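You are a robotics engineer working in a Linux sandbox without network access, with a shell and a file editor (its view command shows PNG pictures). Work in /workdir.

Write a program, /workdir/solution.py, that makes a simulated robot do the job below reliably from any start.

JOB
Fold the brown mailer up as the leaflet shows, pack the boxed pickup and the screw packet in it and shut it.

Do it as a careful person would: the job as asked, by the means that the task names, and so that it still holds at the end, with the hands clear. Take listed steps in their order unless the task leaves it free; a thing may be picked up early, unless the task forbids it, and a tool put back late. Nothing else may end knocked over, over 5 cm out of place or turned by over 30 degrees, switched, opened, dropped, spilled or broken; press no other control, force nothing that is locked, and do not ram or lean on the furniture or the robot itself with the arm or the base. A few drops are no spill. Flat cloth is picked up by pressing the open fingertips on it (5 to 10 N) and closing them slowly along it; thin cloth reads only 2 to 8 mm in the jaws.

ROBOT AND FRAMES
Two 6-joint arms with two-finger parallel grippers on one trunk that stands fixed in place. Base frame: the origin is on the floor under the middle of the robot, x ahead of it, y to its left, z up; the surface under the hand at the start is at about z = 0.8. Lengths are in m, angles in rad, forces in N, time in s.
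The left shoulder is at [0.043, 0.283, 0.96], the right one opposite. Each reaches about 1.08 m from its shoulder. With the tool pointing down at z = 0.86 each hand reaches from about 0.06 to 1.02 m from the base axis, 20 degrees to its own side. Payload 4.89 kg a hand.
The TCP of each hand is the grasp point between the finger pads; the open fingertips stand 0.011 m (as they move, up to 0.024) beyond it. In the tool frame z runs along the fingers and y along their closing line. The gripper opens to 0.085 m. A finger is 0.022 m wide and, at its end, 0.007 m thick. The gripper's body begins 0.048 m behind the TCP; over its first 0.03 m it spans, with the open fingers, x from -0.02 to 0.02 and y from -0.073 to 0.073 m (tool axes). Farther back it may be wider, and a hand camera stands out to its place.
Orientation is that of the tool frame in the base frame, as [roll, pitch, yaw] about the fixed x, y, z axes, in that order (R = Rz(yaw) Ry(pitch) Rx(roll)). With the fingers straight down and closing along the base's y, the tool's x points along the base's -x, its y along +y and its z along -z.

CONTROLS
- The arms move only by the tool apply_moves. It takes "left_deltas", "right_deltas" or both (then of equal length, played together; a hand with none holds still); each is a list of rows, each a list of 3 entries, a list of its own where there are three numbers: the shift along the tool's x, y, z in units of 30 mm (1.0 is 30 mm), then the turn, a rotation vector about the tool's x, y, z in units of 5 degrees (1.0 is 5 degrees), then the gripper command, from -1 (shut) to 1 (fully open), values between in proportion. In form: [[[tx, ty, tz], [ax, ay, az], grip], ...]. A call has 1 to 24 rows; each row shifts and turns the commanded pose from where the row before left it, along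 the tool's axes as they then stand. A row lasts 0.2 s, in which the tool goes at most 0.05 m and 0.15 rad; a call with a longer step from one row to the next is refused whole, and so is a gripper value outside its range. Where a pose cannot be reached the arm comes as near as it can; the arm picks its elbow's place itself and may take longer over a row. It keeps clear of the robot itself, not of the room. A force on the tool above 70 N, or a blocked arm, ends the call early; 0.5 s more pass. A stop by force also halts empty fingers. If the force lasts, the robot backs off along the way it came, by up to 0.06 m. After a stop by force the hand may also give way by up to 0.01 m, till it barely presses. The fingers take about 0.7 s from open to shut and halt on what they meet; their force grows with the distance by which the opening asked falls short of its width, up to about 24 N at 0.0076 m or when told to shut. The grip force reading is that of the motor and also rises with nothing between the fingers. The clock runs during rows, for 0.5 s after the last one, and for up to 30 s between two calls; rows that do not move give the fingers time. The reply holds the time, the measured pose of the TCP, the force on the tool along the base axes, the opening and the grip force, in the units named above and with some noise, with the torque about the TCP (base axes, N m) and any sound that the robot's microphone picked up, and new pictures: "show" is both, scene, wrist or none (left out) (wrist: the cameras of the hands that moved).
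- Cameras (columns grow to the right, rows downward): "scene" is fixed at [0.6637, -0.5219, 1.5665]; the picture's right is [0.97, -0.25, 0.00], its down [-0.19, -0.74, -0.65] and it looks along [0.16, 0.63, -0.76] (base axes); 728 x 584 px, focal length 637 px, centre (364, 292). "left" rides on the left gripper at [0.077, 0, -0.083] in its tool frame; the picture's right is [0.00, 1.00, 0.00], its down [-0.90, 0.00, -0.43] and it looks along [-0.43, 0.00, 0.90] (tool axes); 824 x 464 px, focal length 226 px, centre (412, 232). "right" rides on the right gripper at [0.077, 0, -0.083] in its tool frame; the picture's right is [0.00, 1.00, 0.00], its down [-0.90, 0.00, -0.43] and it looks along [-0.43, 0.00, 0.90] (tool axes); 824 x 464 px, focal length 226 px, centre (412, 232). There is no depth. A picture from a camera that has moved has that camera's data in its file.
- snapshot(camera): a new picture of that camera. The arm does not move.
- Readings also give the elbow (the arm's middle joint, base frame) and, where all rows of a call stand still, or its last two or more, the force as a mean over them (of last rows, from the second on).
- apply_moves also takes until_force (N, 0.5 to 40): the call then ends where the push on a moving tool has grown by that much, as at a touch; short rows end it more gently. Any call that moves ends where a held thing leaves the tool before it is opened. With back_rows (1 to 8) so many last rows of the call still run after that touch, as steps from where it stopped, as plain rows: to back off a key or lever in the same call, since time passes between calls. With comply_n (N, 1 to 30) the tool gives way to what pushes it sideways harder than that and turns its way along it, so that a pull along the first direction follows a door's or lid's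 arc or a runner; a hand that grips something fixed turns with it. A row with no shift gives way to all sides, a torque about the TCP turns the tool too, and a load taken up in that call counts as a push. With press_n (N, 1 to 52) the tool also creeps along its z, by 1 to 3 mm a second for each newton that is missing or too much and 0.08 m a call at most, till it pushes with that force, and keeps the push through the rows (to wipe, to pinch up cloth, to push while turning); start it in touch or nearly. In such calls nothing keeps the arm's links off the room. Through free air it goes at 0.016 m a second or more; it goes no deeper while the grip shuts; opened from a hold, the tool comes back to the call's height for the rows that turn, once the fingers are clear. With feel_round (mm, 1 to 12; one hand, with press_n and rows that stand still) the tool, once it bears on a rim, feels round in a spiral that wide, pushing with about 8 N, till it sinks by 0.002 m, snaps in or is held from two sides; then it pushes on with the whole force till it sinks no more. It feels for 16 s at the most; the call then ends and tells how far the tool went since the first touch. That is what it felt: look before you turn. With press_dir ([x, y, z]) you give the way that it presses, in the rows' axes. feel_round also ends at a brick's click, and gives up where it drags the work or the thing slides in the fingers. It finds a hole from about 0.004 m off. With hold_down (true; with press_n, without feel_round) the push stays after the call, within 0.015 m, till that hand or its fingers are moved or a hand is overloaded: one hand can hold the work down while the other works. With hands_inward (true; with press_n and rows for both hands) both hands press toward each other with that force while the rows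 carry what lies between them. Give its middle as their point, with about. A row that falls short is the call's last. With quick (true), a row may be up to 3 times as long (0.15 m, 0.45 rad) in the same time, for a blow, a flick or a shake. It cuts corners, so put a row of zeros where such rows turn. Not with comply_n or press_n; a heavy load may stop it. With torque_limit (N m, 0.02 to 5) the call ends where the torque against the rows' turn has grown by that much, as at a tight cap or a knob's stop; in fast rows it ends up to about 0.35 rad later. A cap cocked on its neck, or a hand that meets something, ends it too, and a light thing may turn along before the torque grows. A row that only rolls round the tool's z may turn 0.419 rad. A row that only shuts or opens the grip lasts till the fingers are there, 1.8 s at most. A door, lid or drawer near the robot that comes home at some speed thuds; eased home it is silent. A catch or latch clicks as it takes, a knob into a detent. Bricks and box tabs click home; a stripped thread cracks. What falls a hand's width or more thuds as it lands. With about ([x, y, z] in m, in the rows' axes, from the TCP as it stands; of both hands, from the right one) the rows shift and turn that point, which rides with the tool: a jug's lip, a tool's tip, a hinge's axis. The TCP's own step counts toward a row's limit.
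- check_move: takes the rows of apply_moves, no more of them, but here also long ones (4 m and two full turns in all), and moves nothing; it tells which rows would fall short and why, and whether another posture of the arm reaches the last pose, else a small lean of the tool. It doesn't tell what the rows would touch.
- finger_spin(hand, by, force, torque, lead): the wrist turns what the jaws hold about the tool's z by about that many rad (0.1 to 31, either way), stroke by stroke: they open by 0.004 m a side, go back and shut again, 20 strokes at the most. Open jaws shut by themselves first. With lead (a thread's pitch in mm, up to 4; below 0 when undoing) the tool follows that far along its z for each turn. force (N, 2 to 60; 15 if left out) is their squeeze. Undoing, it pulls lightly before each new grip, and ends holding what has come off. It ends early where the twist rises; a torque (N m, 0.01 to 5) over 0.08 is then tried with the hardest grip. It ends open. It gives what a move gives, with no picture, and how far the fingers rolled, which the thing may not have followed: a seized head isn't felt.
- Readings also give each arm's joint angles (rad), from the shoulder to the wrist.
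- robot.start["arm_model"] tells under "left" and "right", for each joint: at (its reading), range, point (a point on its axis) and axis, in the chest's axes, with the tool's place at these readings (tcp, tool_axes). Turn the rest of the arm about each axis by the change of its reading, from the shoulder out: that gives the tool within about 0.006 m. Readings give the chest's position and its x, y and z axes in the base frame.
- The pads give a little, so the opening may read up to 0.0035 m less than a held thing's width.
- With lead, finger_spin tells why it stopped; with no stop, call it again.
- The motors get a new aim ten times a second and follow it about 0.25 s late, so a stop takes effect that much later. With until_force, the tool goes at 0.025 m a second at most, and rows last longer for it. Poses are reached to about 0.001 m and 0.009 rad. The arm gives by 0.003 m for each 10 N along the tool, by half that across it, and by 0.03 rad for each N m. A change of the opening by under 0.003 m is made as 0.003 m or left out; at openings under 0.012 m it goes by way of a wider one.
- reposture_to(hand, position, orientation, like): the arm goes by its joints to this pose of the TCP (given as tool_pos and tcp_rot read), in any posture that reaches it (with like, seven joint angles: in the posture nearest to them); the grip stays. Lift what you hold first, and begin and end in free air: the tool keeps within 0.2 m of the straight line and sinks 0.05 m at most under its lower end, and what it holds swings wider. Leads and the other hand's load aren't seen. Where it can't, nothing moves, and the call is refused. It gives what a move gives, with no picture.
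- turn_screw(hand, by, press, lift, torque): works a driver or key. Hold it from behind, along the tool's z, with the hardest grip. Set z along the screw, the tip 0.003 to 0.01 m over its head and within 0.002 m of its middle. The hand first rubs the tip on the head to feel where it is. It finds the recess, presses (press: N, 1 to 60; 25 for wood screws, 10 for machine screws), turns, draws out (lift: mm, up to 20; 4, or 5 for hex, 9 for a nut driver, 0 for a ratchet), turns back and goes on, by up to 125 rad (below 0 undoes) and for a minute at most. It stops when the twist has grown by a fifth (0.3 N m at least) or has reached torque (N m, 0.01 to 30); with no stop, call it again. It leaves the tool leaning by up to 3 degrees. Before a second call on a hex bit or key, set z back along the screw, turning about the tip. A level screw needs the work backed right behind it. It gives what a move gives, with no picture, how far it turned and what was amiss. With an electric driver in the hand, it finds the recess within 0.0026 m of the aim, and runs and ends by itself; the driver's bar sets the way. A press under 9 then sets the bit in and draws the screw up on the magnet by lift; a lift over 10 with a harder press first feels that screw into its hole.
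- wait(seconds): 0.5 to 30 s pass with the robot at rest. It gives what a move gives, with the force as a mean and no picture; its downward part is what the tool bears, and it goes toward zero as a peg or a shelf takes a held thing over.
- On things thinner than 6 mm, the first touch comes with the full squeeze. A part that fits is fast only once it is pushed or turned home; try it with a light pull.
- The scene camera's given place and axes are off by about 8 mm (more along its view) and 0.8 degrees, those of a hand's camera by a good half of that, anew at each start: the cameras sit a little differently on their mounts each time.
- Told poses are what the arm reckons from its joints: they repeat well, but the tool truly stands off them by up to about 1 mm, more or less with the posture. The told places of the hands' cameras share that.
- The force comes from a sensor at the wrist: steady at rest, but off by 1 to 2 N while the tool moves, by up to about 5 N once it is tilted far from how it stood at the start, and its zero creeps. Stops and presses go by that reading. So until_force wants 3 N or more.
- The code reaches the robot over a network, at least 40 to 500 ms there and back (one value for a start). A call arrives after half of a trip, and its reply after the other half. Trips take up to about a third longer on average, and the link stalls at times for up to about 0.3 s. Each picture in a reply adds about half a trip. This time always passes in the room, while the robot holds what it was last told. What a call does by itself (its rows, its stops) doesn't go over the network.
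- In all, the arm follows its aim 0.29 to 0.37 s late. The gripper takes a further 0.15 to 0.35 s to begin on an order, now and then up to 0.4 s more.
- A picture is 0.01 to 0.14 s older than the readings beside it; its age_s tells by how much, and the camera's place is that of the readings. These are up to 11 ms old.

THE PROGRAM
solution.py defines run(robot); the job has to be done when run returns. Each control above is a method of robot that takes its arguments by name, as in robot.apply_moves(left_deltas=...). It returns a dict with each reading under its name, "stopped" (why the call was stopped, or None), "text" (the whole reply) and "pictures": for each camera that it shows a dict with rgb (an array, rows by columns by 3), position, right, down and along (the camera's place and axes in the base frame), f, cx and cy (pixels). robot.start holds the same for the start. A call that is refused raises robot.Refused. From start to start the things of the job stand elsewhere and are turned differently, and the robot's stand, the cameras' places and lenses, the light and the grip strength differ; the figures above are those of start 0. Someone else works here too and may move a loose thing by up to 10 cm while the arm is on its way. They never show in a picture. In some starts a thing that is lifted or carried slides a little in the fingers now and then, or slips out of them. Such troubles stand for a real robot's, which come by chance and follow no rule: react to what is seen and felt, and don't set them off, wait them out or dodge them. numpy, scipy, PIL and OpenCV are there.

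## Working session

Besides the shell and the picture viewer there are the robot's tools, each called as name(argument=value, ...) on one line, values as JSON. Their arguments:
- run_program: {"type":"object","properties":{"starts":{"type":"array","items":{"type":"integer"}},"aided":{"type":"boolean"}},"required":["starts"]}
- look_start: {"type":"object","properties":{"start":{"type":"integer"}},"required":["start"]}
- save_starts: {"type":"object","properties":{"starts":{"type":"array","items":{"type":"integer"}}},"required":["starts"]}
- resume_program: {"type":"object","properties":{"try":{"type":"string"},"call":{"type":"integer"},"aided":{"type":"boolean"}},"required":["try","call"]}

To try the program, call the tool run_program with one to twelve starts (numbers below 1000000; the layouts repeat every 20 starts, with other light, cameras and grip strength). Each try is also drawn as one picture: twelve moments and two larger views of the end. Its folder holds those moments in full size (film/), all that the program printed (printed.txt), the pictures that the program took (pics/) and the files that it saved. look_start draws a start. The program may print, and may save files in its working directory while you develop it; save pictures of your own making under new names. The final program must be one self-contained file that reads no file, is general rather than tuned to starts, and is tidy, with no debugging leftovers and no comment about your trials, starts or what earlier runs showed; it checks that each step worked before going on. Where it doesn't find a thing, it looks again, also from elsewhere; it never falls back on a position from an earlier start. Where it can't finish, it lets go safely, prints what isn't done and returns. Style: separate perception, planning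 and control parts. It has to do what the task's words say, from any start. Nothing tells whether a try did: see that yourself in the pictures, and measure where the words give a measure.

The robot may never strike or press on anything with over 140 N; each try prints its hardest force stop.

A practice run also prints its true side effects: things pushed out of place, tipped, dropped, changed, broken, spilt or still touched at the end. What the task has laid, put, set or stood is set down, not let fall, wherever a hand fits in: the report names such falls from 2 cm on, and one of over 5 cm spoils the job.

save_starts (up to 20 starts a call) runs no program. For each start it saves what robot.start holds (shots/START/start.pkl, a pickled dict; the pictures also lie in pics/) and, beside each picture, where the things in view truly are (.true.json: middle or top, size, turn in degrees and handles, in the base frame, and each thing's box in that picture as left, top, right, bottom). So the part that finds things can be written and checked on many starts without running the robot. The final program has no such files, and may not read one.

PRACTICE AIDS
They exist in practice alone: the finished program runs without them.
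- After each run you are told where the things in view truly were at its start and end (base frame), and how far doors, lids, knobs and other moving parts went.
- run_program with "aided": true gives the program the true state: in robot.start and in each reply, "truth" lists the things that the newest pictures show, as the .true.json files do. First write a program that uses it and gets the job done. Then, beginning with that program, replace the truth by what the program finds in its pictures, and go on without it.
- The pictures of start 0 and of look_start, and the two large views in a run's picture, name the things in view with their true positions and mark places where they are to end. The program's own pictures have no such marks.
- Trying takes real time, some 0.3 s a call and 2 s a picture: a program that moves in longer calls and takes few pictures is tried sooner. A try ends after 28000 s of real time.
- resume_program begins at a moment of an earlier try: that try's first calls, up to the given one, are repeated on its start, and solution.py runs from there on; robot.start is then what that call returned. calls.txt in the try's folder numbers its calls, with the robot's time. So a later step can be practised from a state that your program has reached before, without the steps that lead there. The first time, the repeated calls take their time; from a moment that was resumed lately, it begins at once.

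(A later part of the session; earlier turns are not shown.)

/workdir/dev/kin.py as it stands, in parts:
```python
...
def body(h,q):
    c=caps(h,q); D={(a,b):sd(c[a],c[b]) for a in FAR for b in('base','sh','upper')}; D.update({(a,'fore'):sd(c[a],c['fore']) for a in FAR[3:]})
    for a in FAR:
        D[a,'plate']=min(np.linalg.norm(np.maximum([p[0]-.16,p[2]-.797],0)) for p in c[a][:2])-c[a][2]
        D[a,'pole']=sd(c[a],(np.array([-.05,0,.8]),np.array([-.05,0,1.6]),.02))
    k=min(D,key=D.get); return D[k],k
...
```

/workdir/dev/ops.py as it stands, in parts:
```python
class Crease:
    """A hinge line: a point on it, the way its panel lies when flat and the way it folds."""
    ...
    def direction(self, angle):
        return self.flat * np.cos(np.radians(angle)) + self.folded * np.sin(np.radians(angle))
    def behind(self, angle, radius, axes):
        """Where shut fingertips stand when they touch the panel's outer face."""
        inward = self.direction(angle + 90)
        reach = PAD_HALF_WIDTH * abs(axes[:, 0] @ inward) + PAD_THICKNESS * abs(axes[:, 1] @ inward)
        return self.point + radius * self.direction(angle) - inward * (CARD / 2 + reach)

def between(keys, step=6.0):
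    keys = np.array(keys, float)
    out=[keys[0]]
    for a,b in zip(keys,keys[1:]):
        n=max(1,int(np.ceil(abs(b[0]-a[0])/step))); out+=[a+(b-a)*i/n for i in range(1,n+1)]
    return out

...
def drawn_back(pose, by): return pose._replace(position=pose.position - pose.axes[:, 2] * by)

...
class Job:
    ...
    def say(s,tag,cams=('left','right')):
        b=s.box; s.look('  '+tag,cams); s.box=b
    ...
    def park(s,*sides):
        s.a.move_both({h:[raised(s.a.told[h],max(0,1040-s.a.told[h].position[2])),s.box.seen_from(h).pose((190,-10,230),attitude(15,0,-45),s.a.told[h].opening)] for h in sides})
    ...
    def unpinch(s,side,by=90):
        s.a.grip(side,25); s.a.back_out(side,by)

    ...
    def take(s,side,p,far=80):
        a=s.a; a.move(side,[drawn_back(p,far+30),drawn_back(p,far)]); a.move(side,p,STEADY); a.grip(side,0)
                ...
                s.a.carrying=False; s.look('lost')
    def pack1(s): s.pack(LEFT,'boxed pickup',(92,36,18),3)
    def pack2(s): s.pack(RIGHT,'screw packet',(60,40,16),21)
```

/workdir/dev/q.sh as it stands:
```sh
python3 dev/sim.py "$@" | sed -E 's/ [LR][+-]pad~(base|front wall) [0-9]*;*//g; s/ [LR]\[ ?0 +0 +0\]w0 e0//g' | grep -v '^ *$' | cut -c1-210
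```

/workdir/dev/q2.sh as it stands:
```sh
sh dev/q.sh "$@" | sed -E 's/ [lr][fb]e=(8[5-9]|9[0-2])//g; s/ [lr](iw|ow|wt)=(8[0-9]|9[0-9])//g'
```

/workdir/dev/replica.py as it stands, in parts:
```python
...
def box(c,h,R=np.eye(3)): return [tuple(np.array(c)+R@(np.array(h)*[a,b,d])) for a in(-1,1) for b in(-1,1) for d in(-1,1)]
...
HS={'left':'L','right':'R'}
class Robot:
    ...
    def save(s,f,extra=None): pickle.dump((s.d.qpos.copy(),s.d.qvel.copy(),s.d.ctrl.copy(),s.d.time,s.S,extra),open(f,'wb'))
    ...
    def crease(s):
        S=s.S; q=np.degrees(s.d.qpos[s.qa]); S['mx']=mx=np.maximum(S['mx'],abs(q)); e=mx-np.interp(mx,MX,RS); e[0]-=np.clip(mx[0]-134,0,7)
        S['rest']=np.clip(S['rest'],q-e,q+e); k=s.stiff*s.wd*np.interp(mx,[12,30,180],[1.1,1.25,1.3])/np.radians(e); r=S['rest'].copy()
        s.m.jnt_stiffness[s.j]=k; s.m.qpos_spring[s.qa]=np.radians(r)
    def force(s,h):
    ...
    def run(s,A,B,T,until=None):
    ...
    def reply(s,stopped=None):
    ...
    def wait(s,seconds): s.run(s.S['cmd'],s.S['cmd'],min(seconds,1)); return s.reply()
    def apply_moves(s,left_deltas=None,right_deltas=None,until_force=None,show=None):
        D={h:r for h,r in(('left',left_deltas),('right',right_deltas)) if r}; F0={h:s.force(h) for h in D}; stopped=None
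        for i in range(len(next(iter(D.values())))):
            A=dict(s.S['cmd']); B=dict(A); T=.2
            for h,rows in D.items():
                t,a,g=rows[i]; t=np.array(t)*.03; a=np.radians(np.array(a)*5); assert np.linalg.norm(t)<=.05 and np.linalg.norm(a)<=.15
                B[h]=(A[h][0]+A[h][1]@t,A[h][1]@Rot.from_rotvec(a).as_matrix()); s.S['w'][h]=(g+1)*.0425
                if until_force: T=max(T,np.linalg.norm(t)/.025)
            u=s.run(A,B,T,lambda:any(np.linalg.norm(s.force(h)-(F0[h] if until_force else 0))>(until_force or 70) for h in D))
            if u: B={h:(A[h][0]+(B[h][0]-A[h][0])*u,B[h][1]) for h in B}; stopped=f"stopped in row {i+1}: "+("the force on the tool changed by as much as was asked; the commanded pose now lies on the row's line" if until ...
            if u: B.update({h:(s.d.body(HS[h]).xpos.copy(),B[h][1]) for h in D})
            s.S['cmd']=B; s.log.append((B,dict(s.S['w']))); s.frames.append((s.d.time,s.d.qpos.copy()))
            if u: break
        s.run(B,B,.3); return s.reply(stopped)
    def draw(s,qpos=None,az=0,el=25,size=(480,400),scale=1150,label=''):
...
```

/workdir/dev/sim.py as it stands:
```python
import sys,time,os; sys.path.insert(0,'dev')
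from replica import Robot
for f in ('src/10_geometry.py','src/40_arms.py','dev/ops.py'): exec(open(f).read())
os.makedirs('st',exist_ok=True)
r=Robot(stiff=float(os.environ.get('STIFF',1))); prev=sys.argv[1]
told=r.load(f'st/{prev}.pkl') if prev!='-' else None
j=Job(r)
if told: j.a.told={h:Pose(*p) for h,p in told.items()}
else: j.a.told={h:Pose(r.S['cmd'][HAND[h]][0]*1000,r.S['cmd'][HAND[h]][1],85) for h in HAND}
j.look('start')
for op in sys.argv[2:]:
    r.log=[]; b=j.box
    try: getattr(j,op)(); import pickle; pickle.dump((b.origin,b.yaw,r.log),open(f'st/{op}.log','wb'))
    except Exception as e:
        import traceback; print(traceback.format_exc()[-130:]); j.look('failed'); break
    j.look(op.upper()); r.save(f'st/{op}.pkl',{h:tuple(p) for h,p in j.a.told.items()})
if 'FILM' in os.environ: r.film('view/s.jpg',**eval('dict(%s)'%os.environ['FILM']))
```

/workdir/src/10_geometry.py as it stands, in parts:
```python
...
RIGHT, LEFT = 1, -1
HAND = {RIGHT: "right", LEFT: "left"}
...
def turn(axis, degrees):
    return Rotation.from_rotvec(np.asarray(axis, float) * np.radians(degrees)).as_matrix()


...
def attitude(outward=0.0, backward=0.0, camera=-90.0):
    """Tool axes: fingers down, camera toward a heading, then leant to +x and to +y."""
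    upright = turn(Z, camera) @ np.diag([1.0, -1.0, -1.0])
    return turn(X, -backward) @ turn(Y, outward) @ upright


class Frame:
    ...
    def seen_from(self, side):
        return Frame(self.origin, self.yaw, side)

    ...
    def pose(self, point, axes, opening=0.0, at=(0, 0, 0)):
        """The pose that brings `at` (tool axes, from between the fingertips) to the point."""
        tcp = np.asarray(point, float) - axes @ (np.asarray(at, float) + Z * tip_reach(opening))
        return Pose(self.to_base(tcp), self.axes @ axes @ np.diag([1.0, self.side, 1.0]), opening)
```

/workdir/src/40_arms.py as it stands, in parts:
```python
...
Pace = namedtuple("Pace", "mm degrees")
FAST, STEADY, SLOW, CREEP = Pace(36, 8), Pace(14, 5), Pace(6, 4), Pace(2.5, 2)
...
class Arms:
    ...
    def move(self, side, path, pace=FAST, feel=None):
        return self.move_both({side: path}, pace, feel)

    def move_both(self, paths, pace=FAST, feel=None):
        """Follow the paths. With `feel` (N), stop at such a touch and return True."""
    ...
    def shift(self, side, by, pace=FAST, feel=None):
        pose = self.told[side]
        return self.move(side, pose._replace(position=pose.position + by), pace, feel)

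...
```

```bash
cd /workdir
python3 - <<'E'
s=open('dev/replica.py').read()
s=s.replace("        s.m.jnt_stiffness[s.j]=k;","""        for n,v in S['lock'].items(): i=s.hn.index(n); k[i]=4; r[i]=v
        s.m.jnt_stiffness[s.j]=k;""")
s=s.replace("        s.run(B,B,.3); return s.reply(stopped)","""        s.run(B,B,.3); r=s.reply(stopped); q=dict(zip(s.hn,np.degrees(s.d.qpos[s.qa])))
        for h in HS:
            if h+' outer wall' not in s.S['lock'] and q[h+' outer wall']>85 and q[h+' wall top']+q[h+' inner wall']>170: s.latch(h); r['text']='heard: click'
        return r
    def latch(s,h): s.S['lock'].update({h+' outer wall':89.6,h+' wall top':81,h+' inner wall':98.5,h+' front ear':89.4,h+' back ear':89.4,'front wall':89.2,'back wall':89.1})""")
open('dev/replica.py','w').write(s)
E
cat > dev/formed.py <<'E'
import sys; sys.path.insert(0,'dev')
from replica import *
r=Robot(mailer=(.535,-.03,-91),items=((.535,-.03,89),(.535,-.03,89)))
r.latch('left'); r.latch('right'); m,d=r.m,r.d
for n,v in {**r.S['lock'],'lid':-30}.items(): d.qpos[m.jnt_qposadr[m.joint(n).id]]=np.radians(v)
i=r.hn.index('lid'); r.S['mx'][i]=60; r.S['rest'][i]=-27
for n,z in(('boxed pickup',.812),('screw packet',.829)): d.qpos[m.jnt_qposadr[m.body(n).jntadr[0]]+2]=z
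r.wait(1); r.save('st/packed.pkl',None)
E
python3 dev/formed.py
python3 - <<'E'
s=open('dev/ops.py').read()
s=s.replace('''    def behind(self,''','''    def swing(self, angle):
        return turn(np.cross(self.flat, self.folded), angle)
    def at(self, angle, radius):
        return self.point + radius * self.direction(angle)
    def behind(self,''')
s+='''    def flaps(s,lid=-30):
        L=Crease((0,46.5,60.5),Z,-Y); v,n=L.direction(lid),L.direction(lid+90)
        return L,Crease(L.at(lid,50)+77*X,X,n),Crease(L.at(lid,89.5),v,n)
    def flatten_path(s,f,c,O,r=38):
        def jaws(t,r,w): return f.pose(c.at(t,r)-c.direction(t+90)*1.5-c.folded*w/2,O,w)
        return [jaws(t,r,w) for t,r,w in between([(20,r+6,50),(45,r,50),(90,r,46),(115,r,38),(150,r,22),(168,r,11)],8)]
    def wings1(s):
        a=s.a; L,c,_=s.flaps(); O=attitude(20,30,0); F={h:s.box.seen_from(h) for h in HAND}
        P=lambda h,t,w:F[h].pose(c.at(t,24)-L.direction(-30)*5,c.swing(t)@O,w)
        a.move_both({h:[drawn_back(P(h,0,50),130),drawn_back(P(h,0,50),60)] for h in HAND}); a.move_both({h:[P(h,0,50)]+[P(h,0,0)]*3 for h in HAND},STEADY); s.say('pinched')
        a.move_both({h:[P(h,t,0) for t, in between([(0,),(84,)])] for h in HAND},SLOW); s.say('turned')
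        a.move_both({h:[P(h,t,0) for t, in between([(84,),(44,)])]+[P(h,44,30)]*3+[drawn_back(P(h,44,30),70)] for h in HAND},STEADY)
    def wings2(s):
        a=s.a; L,c,_=s.flaps(); O=attitude(62,30,-180); F={h:s.box.seen_from(h) for h in HAND}
        P={h:s.flatten_path(F[h],c,O) for h in HAND}
        a.move_both({h:[F[h].pose((170,70,170),attitude(35,30,-90),50),drawn_back(P[h][0],40)] for h in HAND})
        a.move_both({h:P[h][:11] for h in HAND},SLOW); s.say('pushed'); a.move_both({h:P[h][11:]+P[h][-1:]*2 for h in HAND},SLOW); s.say('flat')
        a.move_both({h:P[h][:9:-1]+[drawn_back(P[h][10],70),F[h].pose((170,50,200),attitude(25,15,-90),50)] for h in HAND},STEADY); s.park(LEFT,RIGHT)
    def tuck1(s):
        a=s.a; L,_,c=s.flaps(); O=attitude(20,30,0); f=s.box
        P=lambda t,w:f.pose(c.at(t,16),c.swing(t)@O,w)
        a.move(RIGHT,drawn_back(P(0,60),70)); a.move(RIGHT,[P(0,60)]+[P(0,0)]*3,STEADY); s.say('pinched')
        a.move(RIGHT,[P(t,0) for t, in between([(0,),(88,)])],SLOW); s.say('turned')
        a.move(RIGHT,[P(t,0) for t, in between([(88,),(44,)])]+[P(44,30)]*3+[drawn_back(P(44,30),60)],STEADY)
    def tuck2(s):
        a=s.a; L,_,c=s.flaps(); O=attitude(0,30,0); f=s.box; P=s.flatten_path(f,c,O)
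        a.move(RIGHT,drawn_back(P[0],35)); a.move(RIGHT,P[:11],SLOW); s.say('pushed'); a.move(RIGHT,P[11:],SLOW); s.say('flat')
        Q=lambda t,w:f.pose(L.at(t,52)+L.direction(t+90)*1.5,attitude(0,-t,0),w)
        a.move(RIGHT,[Q(-30,0)]*3); s.say('shut')
        a.move(RIGHT,[Q(t,0) for t, in between([(-30,),(50,)])],SLOW); s.say('swung')
    def cradle(s,lid,tuck,rear=38,front=30):
        L,_,c=s.flaps(lid); A=L.at(lid,89.5-rear)-c.folded*1.5; B=c.at(tuck,front)-c.direction(tuck+90)*1.5; d=A-B
        return s.box.pose((A+B)/2,attitude(0,-np.degrees(np.arctan2(d[2],d[1])),0),np.linalg.norm(d))
    def shut(s):
        a=s.a; f=s.box; L=s.flaps()[0]
        a.move(RIGHT,[s.cradle(l,t,r,q) for t,l,r,q in between([(170,50,37,37),(122,52,38,32)],5)],SLOW); s.say('opened')
        a.move(RIGHT,[s.cradle(l,t,r,q) for l,t,r,q in between([(52,122,38,32),(62,117,36,26)],2)],SLOW); s.say('entered')
        R=lambda t,r,w,b:f.pose(L.at(t,r)-L.direction(t+90)*1.5,attitude(0,b,0),w,at=(0,-w/2,0))
        a.move(RIGHT,[R(62,54,60,-18)]*2+[R(*k) for k in between([(62,54,60,-18),(88,75,50,0)],3)],SLOW); s.say('down')
        for z in(90,92,94): a.move(RIGHT,R(z,75,50,0),CREEP); s.say('press')
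        a.shift(RIGHT,Z*60,SLOW); s.park(RIGHT)
'''
open('dev/ops.py','w').write(s)
E
FILM="n=16,cols=4,az=70,el=20,size=(400,330),scale=950" sh dev/q2.sh packed P wings1 wings2 tuck1 tuck2 shut | sed -E 's/ [bf]w=(8[89]|90)//g'
```

```text
start #2 ([535, -30, 802], -91, 0) l=-28 L[0 0 0]w85 e0 R[0 0 0]w85 e0
P #6 ([535, -30, 802], -91, 0) l=-28 L[0 0 0]w85 e0 R[0 0 0]w85 e0
  pinched #11 ([535, -30, 802], -91, 0) l=-28 L[0 0 0]w3 e0 R[0 0 0]w3 e0
       L+pad~left lid wing 36; L-pad~left lid wing 37; R+pad~right lid wing 27; R-pad~right lid wing 27
  turned #16 ([533, -30, 802], -91, 0) llw=84 l=-30 rlw=84 L[-2  0  1]w3 e0 R[2 0 1]w3 e0
       L+pad~left lid wing 40; L-pad~left lid wing 40; R+pad~right lid wing 40; R-pad~right lid wing 39
WINGS1 #20 ([533, -30, 802], -91, 0) llw=38 l=-28 rlw=38 L[0 0 0]w28 e0 R[0 0 0]w28 e0
       L+pad~left lid wing 30; L-pad~left lid wing 29; R+pad~right lid wing 31; R-pad~right lid wing 30
  pushed #25 ([533, -30, 803], -91, 1) llw=98 l=-26 rlw=98 L[-3  0  0]w45 e1 R[3 0 0]w45 e1
       L+pad~left lid wing 4; R-pad~right lid wing 4
  flat #29 ([536, -35, 805], -91, 4) llw=133 l=-36 rlw=154 L[-7  0 -1]w18 e2 R[ 7  0 -1]w18 e2
       L+pad~left lid wing 8; L-pad~lid 9; R+pad~lid 11; R-pad~right lid wing 8
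WINGS2 #35 ([521, -40, 802], -84, 0) llw=65 l=-28 rlw=76 L[0 0 0]w49 e0 R[0 0 0]w49 e0
       L+pad~left lid wing 7; L-pad~lid 6; R+pad~lid 6; R-pad~right lid wing 7
  pinched #40 ([521, -40, 802], -84, 0) llw=65 l=-29 rlw=76 L[0 0 0]w49 e0 R[0 0 0]w3 e0
       R+pad~tuck flap 28; R-pad~tuck flap 28
  turned #45 ([527, -40, 802], -84, 0) bw=91 llw=65 l=-26 rlw=76 tf=83 L[0 0 0]w49 e0 R[ 0  4 13]w3 e2
       R+pad~tuck flap 39; R-pad~tuck flap 43
TUCK1 #50 ([527, -40, 802], -84, 0) llw=65 l=-28 rlw=76 tf=38 L[0 0 0]w49 e0 R[0 0 0]w28 e0
       R+pad~tuck flap 26; R-pad~tuck flap 32
  pushed #55 ([526, -40, 802], -84, 0) bw=91 llw=65 l=-11 rlw=76 tf=46 L[0 0 0]w49 e0 R[0 1 2]w45 e1
       R+pad~tuck flap 3
  flat #59 ([522, -41, 804], -84, 2) llw=65 l=-17 rlw=76 tf=38 L[0 0 0]w49 e0 R[0 1 0]w9 e0
       R+follower~lid 1; R+pad~lid 57; R+pad~tuck flap 5
  shut #63 ([522, -41, 802], -84, 1) llw=65 l=-18 rlw=76 tf=38 L[0 0 0]w49 e0 R[0 1 0]w0 e0
       R+follower~lid 1
  swung #68 ([473, -46, 848], -84, 89) llw=65 l=-24 rlw=76 tf=38 L[0 0 0]w49 e0
       R+coupler~tuck flap 3; R+driver~lid 1; R+driver~tuck flap 2; R+follower~lid 1
TUCK2 #71 ([473, -46, 848], -84, 89) llw=65 l=-24 rlw=76 tf=38 L[0 0 0]w49 e0
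  opened #75 ([425, -52, 855], -84, 97) llw=65 l=-24 rlw=76 tf=38 L[0 0 0]w49 e0 R[0 0 0]w35 e0
       R+follower~back wall 14; R+follower~base 3
  entered #79 ([414, -53, 863], -84, 107) llw=65 l=-24 rlw=76 tf=38 L[0 0 0]w49 e0 R[0 0 1]w35 e0
       R+follower~base 9
  down #83 ([65, -77, -28071], 176, 112) llw=65 l=-27 rlw=76 tf=38 L[0 0 0]w49 e0 R[0 0 0]w49 e0
       R+coupler~base 4
  press #87 ([-167, -114, -47172], 115, 115) llw=65 l=-27 rlw=76 tf=38 L[0 0 0]w49 e0 R[0 0 0]w49 e0
  press #91 ([-353, -119, -71122], 72, 82) llw=65 l=-27 rlw=76 tf=37 L[0 0 0]w49 e0 R[0 0 0]w49 e0
  press #95 ([-647, -115, -99926], 145, 28) llw=65 l=-27 rlw=76 tf=38 L[0 0 0]w49 e0 R[0 0 0]w49 e0
SHUT #100 ([-2152, -471, -390658], -171, 112) llw=65 l=-27 rlw=76 tf=38 L[0 0 0]w49 e0 R[0 0 0]w49 e0
```

```bash
cd /workdir && FILM="n=12,cols=4,az=0,el=-55+110,size=(400,300),scale=1100" sh dev/q2.sh wings1 wings2 >/dev/null; cp view/s.jpg view/s1.jpg;  FILM="n=8,cols=4,az=96,el=0,size=(400,330),scale=950,t1=1e9" sh dev/q2.sh tuck1 tuck2 >/dev/null; python3 -c "
import cv2,numpy as np; cv2.imwrite('view/s.jpg',np.vstack([cv2.imread('view/s1.jpg'),cv2.imread('view/s.jpg')]))"
```

```text
(no output)
```

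View /workdir/view/s.jpg

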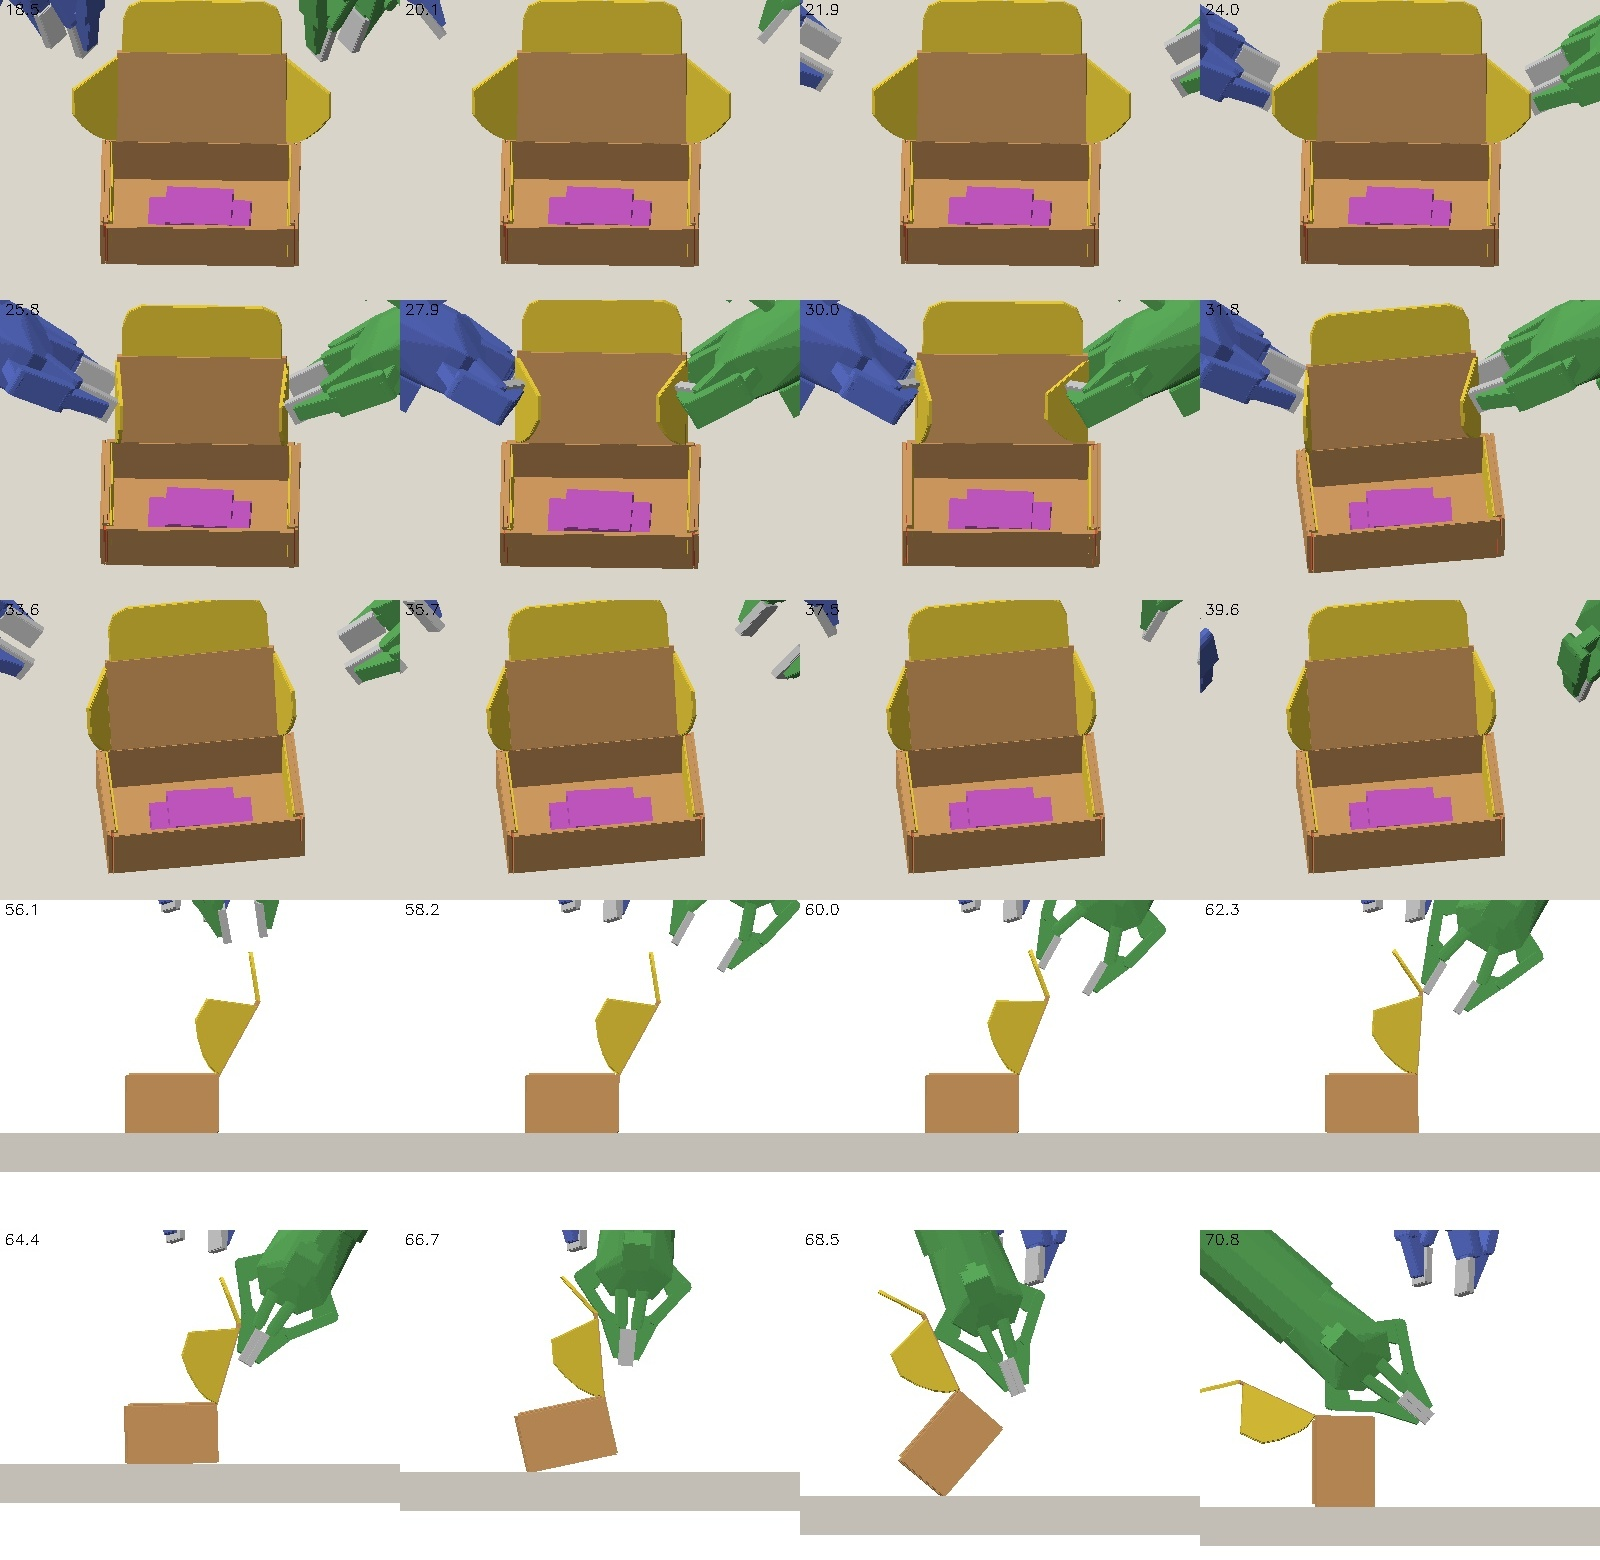

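```bash
cd /workdir && python3 - <<'E'
s=open('dev/ops.py').read()
s=s.replace("""        def jaws(t,r,w): return f.pose(c.at(t,r)-c.direction(t+90)*1.5-c.folded*w/2,O,w)
        return [jaws(t,r,w) for t,r,w in between([(20,r+6,50),(45,r,50),(90,r,46),(115,r,38),(150,r,22),(168,r,11)],8)]""","""        return [f.pose(c.point+c.flat*u+c.folded*(n+b)/2,O,n-b) for u,n,b in r]""").replace("def flatten_path(s,f,c,O,r=38)","def flatten_path(s,f,c,O,r)")
s=s.replace("P={h:s.flatten_path(F[h],c,O) for h in HAND}","P={h:s.flatten_path(F[h],c,O,[(52,18,-20),(32,24,-20),(18,34,-16),(3,40,-14),(-15,40,-5),(-30,36,-3),(-42,22,-2),(-46,10,-2),(-46,5,-2)]) for h in HAND}")
s=s.replace("""        a.move_both({h:P[h][:11] for h in HAND},SLOW); s.say('pushed'); a.move_both({h:P[h][11:]+P[h][-1:]*2 for h in HAND},SLOW); s.say('flat')
        a.move_both({h:P[h][:9:-1]+[drawn_back(P[h][10],70),""","""        for i in range(9): a.move_both({h:P[h][i] for h in HAND},SLOW); s.say('w%d'%i)
        a.move_both({h:s.flatten_path(F[h],c,O,[(-35,25,-4),(-15,50,-8),(10,50,-14)])+[drawn_back(P[h][3],70),""")
open('dev/ops.py','w').write(s)
E
echo "sh dev/q2.sh \"\$@\" | sed -E 's/ [bf]w=(8[89]|9[01])//g; s/ [LR]\[ ?0 +0 +0\]w[0-9]+ e0//g'" > dev/q3.sh; sh dev/q3.sh wings1 wings2
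```

```text
start #2 ([533, -30, 802], -91, 0) llw=38 l=-28 rlw=38
  w0 #7 ([533, -30, 802], -91, 0) llw=38 l=-28 rlw=38
  w1 #11 ([533, -30, 802], -91, 0) llw=48 l=-25 rlw=48 L[-1  0  0]w43 e0 R[1 0 0]w43 e0
       L+pad~left lid wing 1; R-pad~right lid wing 1
  w2 #15 ([533, -30, 802], -91, 0) llw=72 l=-26 rlw=72 L[-2  0  0]w49 e1 R[2 0 0]w49 e1
       L+pad~left lid wing 2; R-pad~right lid wing 2
  w3 #19 ([533, -30, 803], -91, 2) llw=94 l=-26 rlw=94 L[-3  0  0]w53 e1 R[3 0 0]w53 e1
       L+pad~left lid wing 4; R-pad~right lid wing 4
  w4 #23 ([544, -30, 806], -91, 5) llw=95 l=-31 rlw=95 L[-2  0 -1]w45 e1 R[ 2  0 -1]w45 e1
       L+pad~left lid wing 4; R-pad~right lid wing 4
  w5 #27 ([544, -27, 807], -90, 6) llw=112 l=-35 rlw=104 L[-3  0  0]w41 e1 R[ 3  0 -1]w41 e1
       L+pad~left lid wing 3; L-pad~lid 2; R+pad~lid 3; R-pad~right lid wing 3
  w6 #31 ([543, -19, 807], -90, 6) llw=150 l=-35 rlw=113 L[-4 -1  0]w28 e1 R[ 4  1 -1]w29 e1
       L+pad~left lid wing 6; L-link~lid 2; L-pad~lid 9; R+pad~lid 6; R-pad~right lid wing 7
  w7 #35 ([542, -17, 807], -91, 6) llw=167 l=-38 rlw=132 L[-7  1  0]w19 e2 R[ 7 -1 -1]w19 e2
       L+pad~left lid wing 4; L-link~lid 2; L-pad~lid 7; Lpalm~lid 6; R+pad~lid 8; R-pad~right lid wing 9
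  w8 #39 ([542, -17, 807], -91, 6) llw=175 l=-38 rlw=144 L[-6  1  0]w14 e2 R[ 6 -1 -1]w15 e2
       L+pad~left lid wing 4; L-pad~lid 8; Lpalm~lid 10; R+pad~lid 14; R-pad~right lid wing 12
WINGS2 #45 ([530, 2, 802], -101, 0) llw=88 l=-28 rlw=71
       L+pad~left lid wing 3; L-link~lid 1; L-pad~lid 3; R+pad~lid 5; R-pad~right lid wing 6
```

```bash
cd /workdir && python3 - <<'E'
s=open('dev/ops.py').read()
i=s.index('    def wings1('); j=s.index('    def cradle(')
s=s[:i]+'''    def push_over(s,side,c,O):
        a=s.a; f=s.box.seen_from(side)
        path=[f.pose(c.behind(t,r,O),O) for t,r in between([(-30,42),(0,42),(84,40)],8)]
        a.move(side,[drawn_back(path[0],70),drawn_back(path[0],30)]); a.move(side,path[0],STEADY); a.move(side,path[:9],SLOW); s.say('begun'); a.move(side,path[9:],SLOW); s.say('square')
        a.move(side,s.flatten_path(f,c,O,[(9,39,-12)]*3+[(-15,38,-8)]),SLOW); s.say('over')
    def squeeze(s,side,c,O):
        a=s.a; f=s.box.seen_from(side)
        a.move(side,s.flatten_path(f,c,O,[(-28,32,-3),(-38,20,-2),(-42,8,-2)]+[(-42,2,2)]*3),SLOW); s.say('flat')
    def let_spring(s,side,c,O):
        a=s.a; f=s.box.seen_from(side)
        a.move(side,s.flatten_path(f,c,O,[(-40,14,-4),(-30,32,-8),(-10,44,-12),(40,44,-14)]),Pace(10,5))
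    def wingR(s):
        a=s.a; L,c,_=s.flaps(); p=s.box.seen_from(LEFT).pose(L.at(-30,76)-10*X,attitude(10,30,0),60)
        s.take(LEFT,p,75); s.say('held'); O=attitude(62,30,-180)
        s.push_over(RIGHT,c,O); s.squeeze(RIGHT,c,O); s.unpinch(LEFT,80); s.park(LEFT)
    def wingL(s):
        L,c,_=s.flaps(); O=attitude(62,30,-180); s.push_over(LEFT,c,O); s.squeeze(LEFT,c,O); s.let_spring(RIGHT,c,O); s.park(RIGHT)
    def tuck(s):
        a=s.a; L,w,c=s.flaps(); O=attitude(0,30,0); f=s.box
        s.push_over(RIGHT,c,O); s.let_spring(LEFT,w,attitude(62,30,-180)); s.park(LEFT); s.say('free'); s.squeeze(RIGHT,c,O)
        Q=lambda t,w:f.pose(L.at(t,47.5)+L.direction(t+90)*2,attitude(0,-t,0),w)
        a.move(RIGHT,[Q(t,0) for t, in between([(-30,),(50,)])],SLOW); s.say('swung')
'''+s[j:]
s=s.replace("between([(170,50,37,37),","between([(170,50,42,42),")
open('dev/ops.py','w').write(s)
E
FILM="n=16,cols=4,az=50,el=30,size=(400,330),scale=950" sh dev/q3.sh P wingR wingL tuck shut
```

```text
start #2 ([535, -30, 802], -91, 0) l=-28
  held #8 ([534, -30, 802], -91, 0) l=-31 L[0 2 4]w3 e1
       L+pad~lid 27; L-pad~lid 27; Lpalm~tuck flap 5
  begun #14 ([531, -30, 802], -92, 0) l=-30 rlw=29 L[-1 -2  4]w3 e1 R[ 1  2 -1]w0 e0
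       L+pad~lid 25; L+pad~tuck flap 7; L-pad~lid 29; Lpalm~tuck flap 5; R-follower~right lid wing 2
  square #18 ([531, -29, 802], -91, 0) l=-30 rlw=83 L[-2 -2  4]w3 e1 R[2 2 0]w0 e1
       L+pad~lid 18; L+pad~tuck flap 7; L-pad~lid 29; Lpalm~tuck flap 4; R-follower~right lid wing 4; R-pad~right lid wing 3
  over #22 ([531, -29, 802], -91, 0) l=-30 rlw=119 L[-3 -1  3]w3 e1 R[3 0 1]w45 e1
       L+pad~lid 23; L+pad~tuck flap 8; L-pad~lid 29; Lpalm~tuck flap 3; R-pad~right lid wing 4
  flat #26 ([531, -29, 802], -91, 0) l=-29 rlw=180 L[-2 -5  7]w3 e1 R[4 3 1]w3 e1
       L+pad~lid 23; L+pad~tuck flap 7; L-pad~lid 32; Lpalm~tuck flap 2; R+pad~lid 23; R+pad~right lid wing 12; R-pad~lid 13; R-pad~right lid wing 15
WINGR #32 ([531, -29, 802], -91, 0) l=-29 rlw=180 R[1 0 1]w3 e0
       L+pad~lid 15; L-pad~lid 21; Lpalm~tuck flap 3; R+pad~lid 18; R+pad~right lid wing 13; R-pad~lid 16; R-pad~right lid wing 15
  begun #38 ([530, -31, 802], -89, 0) llw=28 l=-29 rlw=180 L[ 0  2 -1]w0 e0 R[ 0 -2  0]w3 e0
       L+follower~left lid wing 3; R+pad~lid 18; R+pad~right lid wing 13; R-pad~lid 19; R-pad~right lid wing 15
  square #42 ([530, -31, 802], -89, 0) llw=81 l=-29 rlw=180 L[-2  1  1]w0 e1 R[ 2 -1  1]w3 e1
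       L+follower~left lid wing 2; L+pad~left lid wing 3; R+pad~lid 17; R+pad~right lid wing 10; R-pad~lid 19; R-pad~right lid wing 11
  over #46 ([530, -31, 802], -90, 0) llw=118 l=-29 rlw=180 L[-3  0 -1]w45 e1 R[ 3  0 -1]w3 e1
       L+pad~left lid wing 4; R+pad~lid 17; R+pad~right lid wing 13; R-pad~lid 18; R-pad~right lid wing 11
  flat #50 ([530, -32, 802], -90, 0) llw=180 l=-29 rlw=180 L[-4  6 -2]w3 e1 R[ 4 -5  2]w3 e1
       L+pad~left lid wing 15; L+pad~lid 12; L-pad~left lid wing 13; L-pad~lid 24; R+pad~lid 18; R+pad~right lid wing 13; R-pad~lid 22; R-pad~right lid wing 15
WINGL #55 ([529, -32, 802], -90, 0) llw=180 l=-29 rlw=91
       L+pad~left lid wing 12; L+pad~lid 17; L-pad~left lid wing 9; L-pad~lid 21; R+pad~lid 14; R+pad~right lid wing 4; R-pad~lid 13; R-pad~right lid wing 5
  begun #61 ([528, -32, 802], -90, 0) llw=180 l=-28 rlw=91 tf=28 L[-1 -5  3]w3 e1 R[0 4 2]w0 e1
       L+pad~left lid wing 12; L+pad~lid 20; L-pad~left lid wing 9; L-pad~lid 20; R+follower~tuck flap 4; R+pad~tuck flap 4
  square #65 ([528, -32, 802], -90, 0) llw=180 l=-28 rlw=91 tf=82 L[ 0 -3 -1]w3 e0 R[0 2 3]w0 e1
       L+pad~left lid wing 12; L+pad~lid 21; L-pad~left lid wing 9; L-pad~lid 19; R+pad~tuck flap 4
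  over #69 ([528, -32, 802], -91, 0) llw=180 l=-28 rlw=91 tf=75 L[ 0 -1  0]w3 e0 R[0 1 2]w47 e1
       L+link~tuck flap 15; L+pad~left lid wing 16; L+pad~lid 20; L-pad~left lid wing 13; L-pad~lid 20; R+follower~tuck flap 2; R+pad~tuck flap 10
  free #74 ([528, -32, 802], -90, 0) llw=91 l=-14 rlw=91 tf=53 R[0 1 2]w46 e1
       L+pad~left lid wing 8; L+pad~lid 10; L-pad~left lid wing 6; L-pad~lid 12; R+follower~tuck flap 3; R+pad~tuck flap 3
  flat #78 ([527, -32, 802], -90, 0) llw=91 l=-4 rlw=91 tf=50 R[0 1 3]w4 e1
       R+coupler~tuck flap 3; R+follower~tuck flap 6
  swung #83 ([528, -32, 802], -90, 0) llw=91 l=79 rlw=91 tf=47 R[ 0 -1  2]w4 e1
       R+coupler~tuck flap 3; R+follower~tuck flap 6
TUCK #86 ([528, -32, 802], -90, 0) llw=91 l=79 rlw=91 tf=47 R[ 0 -1  2]w4 e1
  opened #90 ([497, -32, 802], -90, 0) llw=91 l=66 rlw=91 tf=45 R[0 1 2]w35 e1
       R+follower~lid 3; R+follower~tuck flap 3; R+pad~lid 3
  entered #94 ([494, -32, 802], -90, 0) llw=91 l=74 rlw=91 tf=45 R[0 1 3]w34 e1
       R+pad~lid 3
  down #98 ([458, -32, 802], -90, 0) llw=91 l=69 rlw=91 tf=45 R[0 1 2]w50 e1
       R+follower~lid 3; R+pad~lid 5
  press #102 ([458, -32, 802], -90, 0) llw=91 l=70 rlw=91 tf=45 R[0 0 5]w50 e1
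       R+follower~lid 2; R-pad~lid 3
  press #106 ([458, -32, 802], -90, 0) llw=91 l=71 rlw=91 tf=45 R[0 3 6]w50 e2
       R+follower~lid 2; R+pad~lid 2; R-pad~lid 9
  press #110 ([456, -32, 802], -90, 0) llw=91 l=68 rlw=91 tf=45 R[0 2 4]w50 e1
       R+follower~lid 3; R+pad~lid 1; R-pad~lid 9
SHUT #115 ([440, -31, 802], -90, 0) llw=91 l=39 rlw=91 tf=45
       R+follower~lid 2; R+pad~lid 3; R-pad~lid 11
```

```bash
cd /workdir && python3 - <<'E'
s=open('dev/ops.py').read()
s=s.replace("L.at(-30,76)-10*X","L.at(-30,79)-10*X").replace("attitude(62,30,-180)","attitude(68,30,-180)").replace("L.at(lid,50)+77*X","L.at(lid,46)+77*X")
s=s.replace("def squeeze(s,side,c,O):","def squeeze(s,side,c,O,d=29):").replace("[(-28,32,-3),(-38,20,-2),(-42,8,-2)]+[(-42,2,2)]*3","[(-24,32,-3),(-d,20,-2),(-d,8,-2)]+[(-d,.5,.5)]*3").replace("[(-40,14,-4),(-30,32,-8),","[(-29,14,-4),(-24,32,-8),")
s=s.replace("s.say('free'); s.squeeze(RIGHT,c,O)","s.say('free'); s.squeeze(RIGHT,c,O,38)").replace("L.at(t,47.5)+L.direction(t+90)*2","L.at(t,51.5)+L.direction(t+90)*.5").replace("(170,50,42,42)","(170,50,38,38)")
open('dev/ops.py','w').write(s)
E
FILM="n=16,cols=4,az=50,el=30,size=(400,330),scale=950" sh dev/q3.sh P wingR wingL tuck shut | sed -E 's/ [LR][+-]pad~(lid|left lid wing|right lid wing) [0-9]*;*//g' | grep -v '^ *$'
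```

```text
start #2 ([535, -30, 802], -91, 0) l=-28
  held #8 ([535, -30, 802], -91, 0) l=-28
  begun #14 ([533, -29, 802], -92, 0) l=-30 rlw=28 L[ 0 -3  0]w3 e0 R[ 0  3 -2]w0 e0
       L+pad~tuck flap 4; L-pad~tuck flap 1; R-follower~right lid wing 3;
  square #18 ([534, -29, 802], -91, 0) l=-29 rlw=82 L[-2  1  0]w3 e0 R[ 2 -1  0]w0 e1
       L+pad~tuck flap 5;
  over #22 ([535, -29, 802], -91, 0) l=-29 rlw=117 L[-2  1 -1]w3 e0 R[ 2 -1  0]w45 e1
       L+pad~tuck flap 0;
  flat #26 ([534, -29, 802], -91, 0) l=-29 rlw=180 L[-2 -1  0]w3 e0 R[2 1 0]w3 e1
       L+pad~tuck flap 4;
WINGR #32 ([534, -28, 802], -91, 0) l=-29 rlw=180
  begun #38 ([532, -30, 802], -90, 0) llw=25 l=-29 rlw=180 L[ 0  1 -2]w0 e0 R[ 1 -1  1]w3 e0
       L+follower~left lid wing 2;
  square #42 ([532, -31, 802], -90, 0) llw=81 l=-29 rlw=180 L[-2  1 -2]w0 e1 R[ 2 -1  0]w3 e1
       L+follower~left lid wing 2;
  over #46 ([532, -31, 802], -90, 0) llw=117 l=-29 rlw=180 L[-3  0  0]w45 e1 R[ 3  0 -1]w3 e1
  flat #50 ([532, -30, 802], -90, 0) llw=180 l=-28 rlw=180 L[-2  0  2]w3 e1 R[1 0 0]w3 e0
WINGL #56 ([533, -30, 802], -91, 0) llw=180 l=-29 rlw=91 L[-1 -1  4]w3 e1
  begun #62 ([532, -29, 802], -91, 0) llw=180 l=-28 rlw=91 tf=28 L[ 0 -4  2]w3 e1 R[ 0  4 -3]w0 e1
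       R+follower~tuck flap 5; R+pad~tuck flap 4
  square #66 ([532, -29, 802], -91, 0) llw=180 l=-28 rlw=91 tf=83 L[-1 -3  2]w3 e0 R[0 2 3]w0 e1
       R+pad~tuck flap 4
  over #70 ([532, -29, 802], -91, 0) llw=180 l=-29 rlw=91 tf=108 L[0 1 1]w3 e0 R[ 0 -2  5]w45 e1
       R+pad~tuck flap 5
  free #76 ([532, -29, 802], -91, 0) llw=91 l=-32 rlw=91 tf=78 R[0 0 2]w47 e1
       R+follower~tuck flap 2; R+pad~tuck flap 5
  flat #80 ([531, -29, 802], -91, 0) llw=91 l=-11 rlw=91 tf=63 R[0 2 5]w5 e2
       R+coupler~tuck flap 2; R+follower~tuck flap 7; R+pad~tuck flap 4
  swung #85 ([534, -29, 802], -91, 0) llw=91 l=72 rlw=91 tf=61 R[ 0 -2  2]w5 e1
       R+coupler~tuck flap 2; R+follower~tuck flap 7
TUCK #88 ([534, -29, 802], -91, 0) llw=91 l=72 rlw=91 tf=61 R[ 0 -2  2]w5 e1
  opened #92 ([534, -29, 817], -91, 18) llw=91 l=74 rlw=91 tf=52 R[0 1 3]w35 e1
       R+follower~lid 3; R+follower~tuck flap 5;
  entered #96 ([533, -29, 820], -91, 23) llw=91 l=83 rlw=91 tf=52 R[0 1 4]w34 e1
  down #100 ([535, -29, 809], -91, 8) llw=91 l=86 rlw=91 tf=42 R[ 0  6 14]w50 e4
       R+pad~tuck flap 2;
  press #104 ([535, -29, 806], -91, 5) llw=91 l=70 rlw=91 tf=57 R[0 2 2]w50 e0
  press #108 ([536, -29, 802], -91, 0) llw=91 l=84 rlw=91 tf=51 R[0 1 2]w49 e1
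  press #112 ([536, -29, 802], -91, 0) llw=91 l=84 rlw=91 tf=52 R[0 2 2]w49 e1
SHUT #117 ([536, -29, 802], -91, 0) llw=91 l=43 rlw=91 tf=53
       R-pad~tuck flap 1
```

```bash
cd /workdir && python3 - <<'E'
s=open('dev/sim.py').read()
s=s.replace("if 'FILM' in os.environ: r.film","T=r.frames[0][0] if r.frames else 0\nif 'FILM' in os.environ: r.film")
open('dev/sim.py','w').write(s)
E
FILM="n=8,cols=4,az=89,el=0,size=(400,400),scale=1100,t0=T+7,t1=T+16" sh dev/q3.sh wingL tuck >/dev/null
```

```text
(no output)
```

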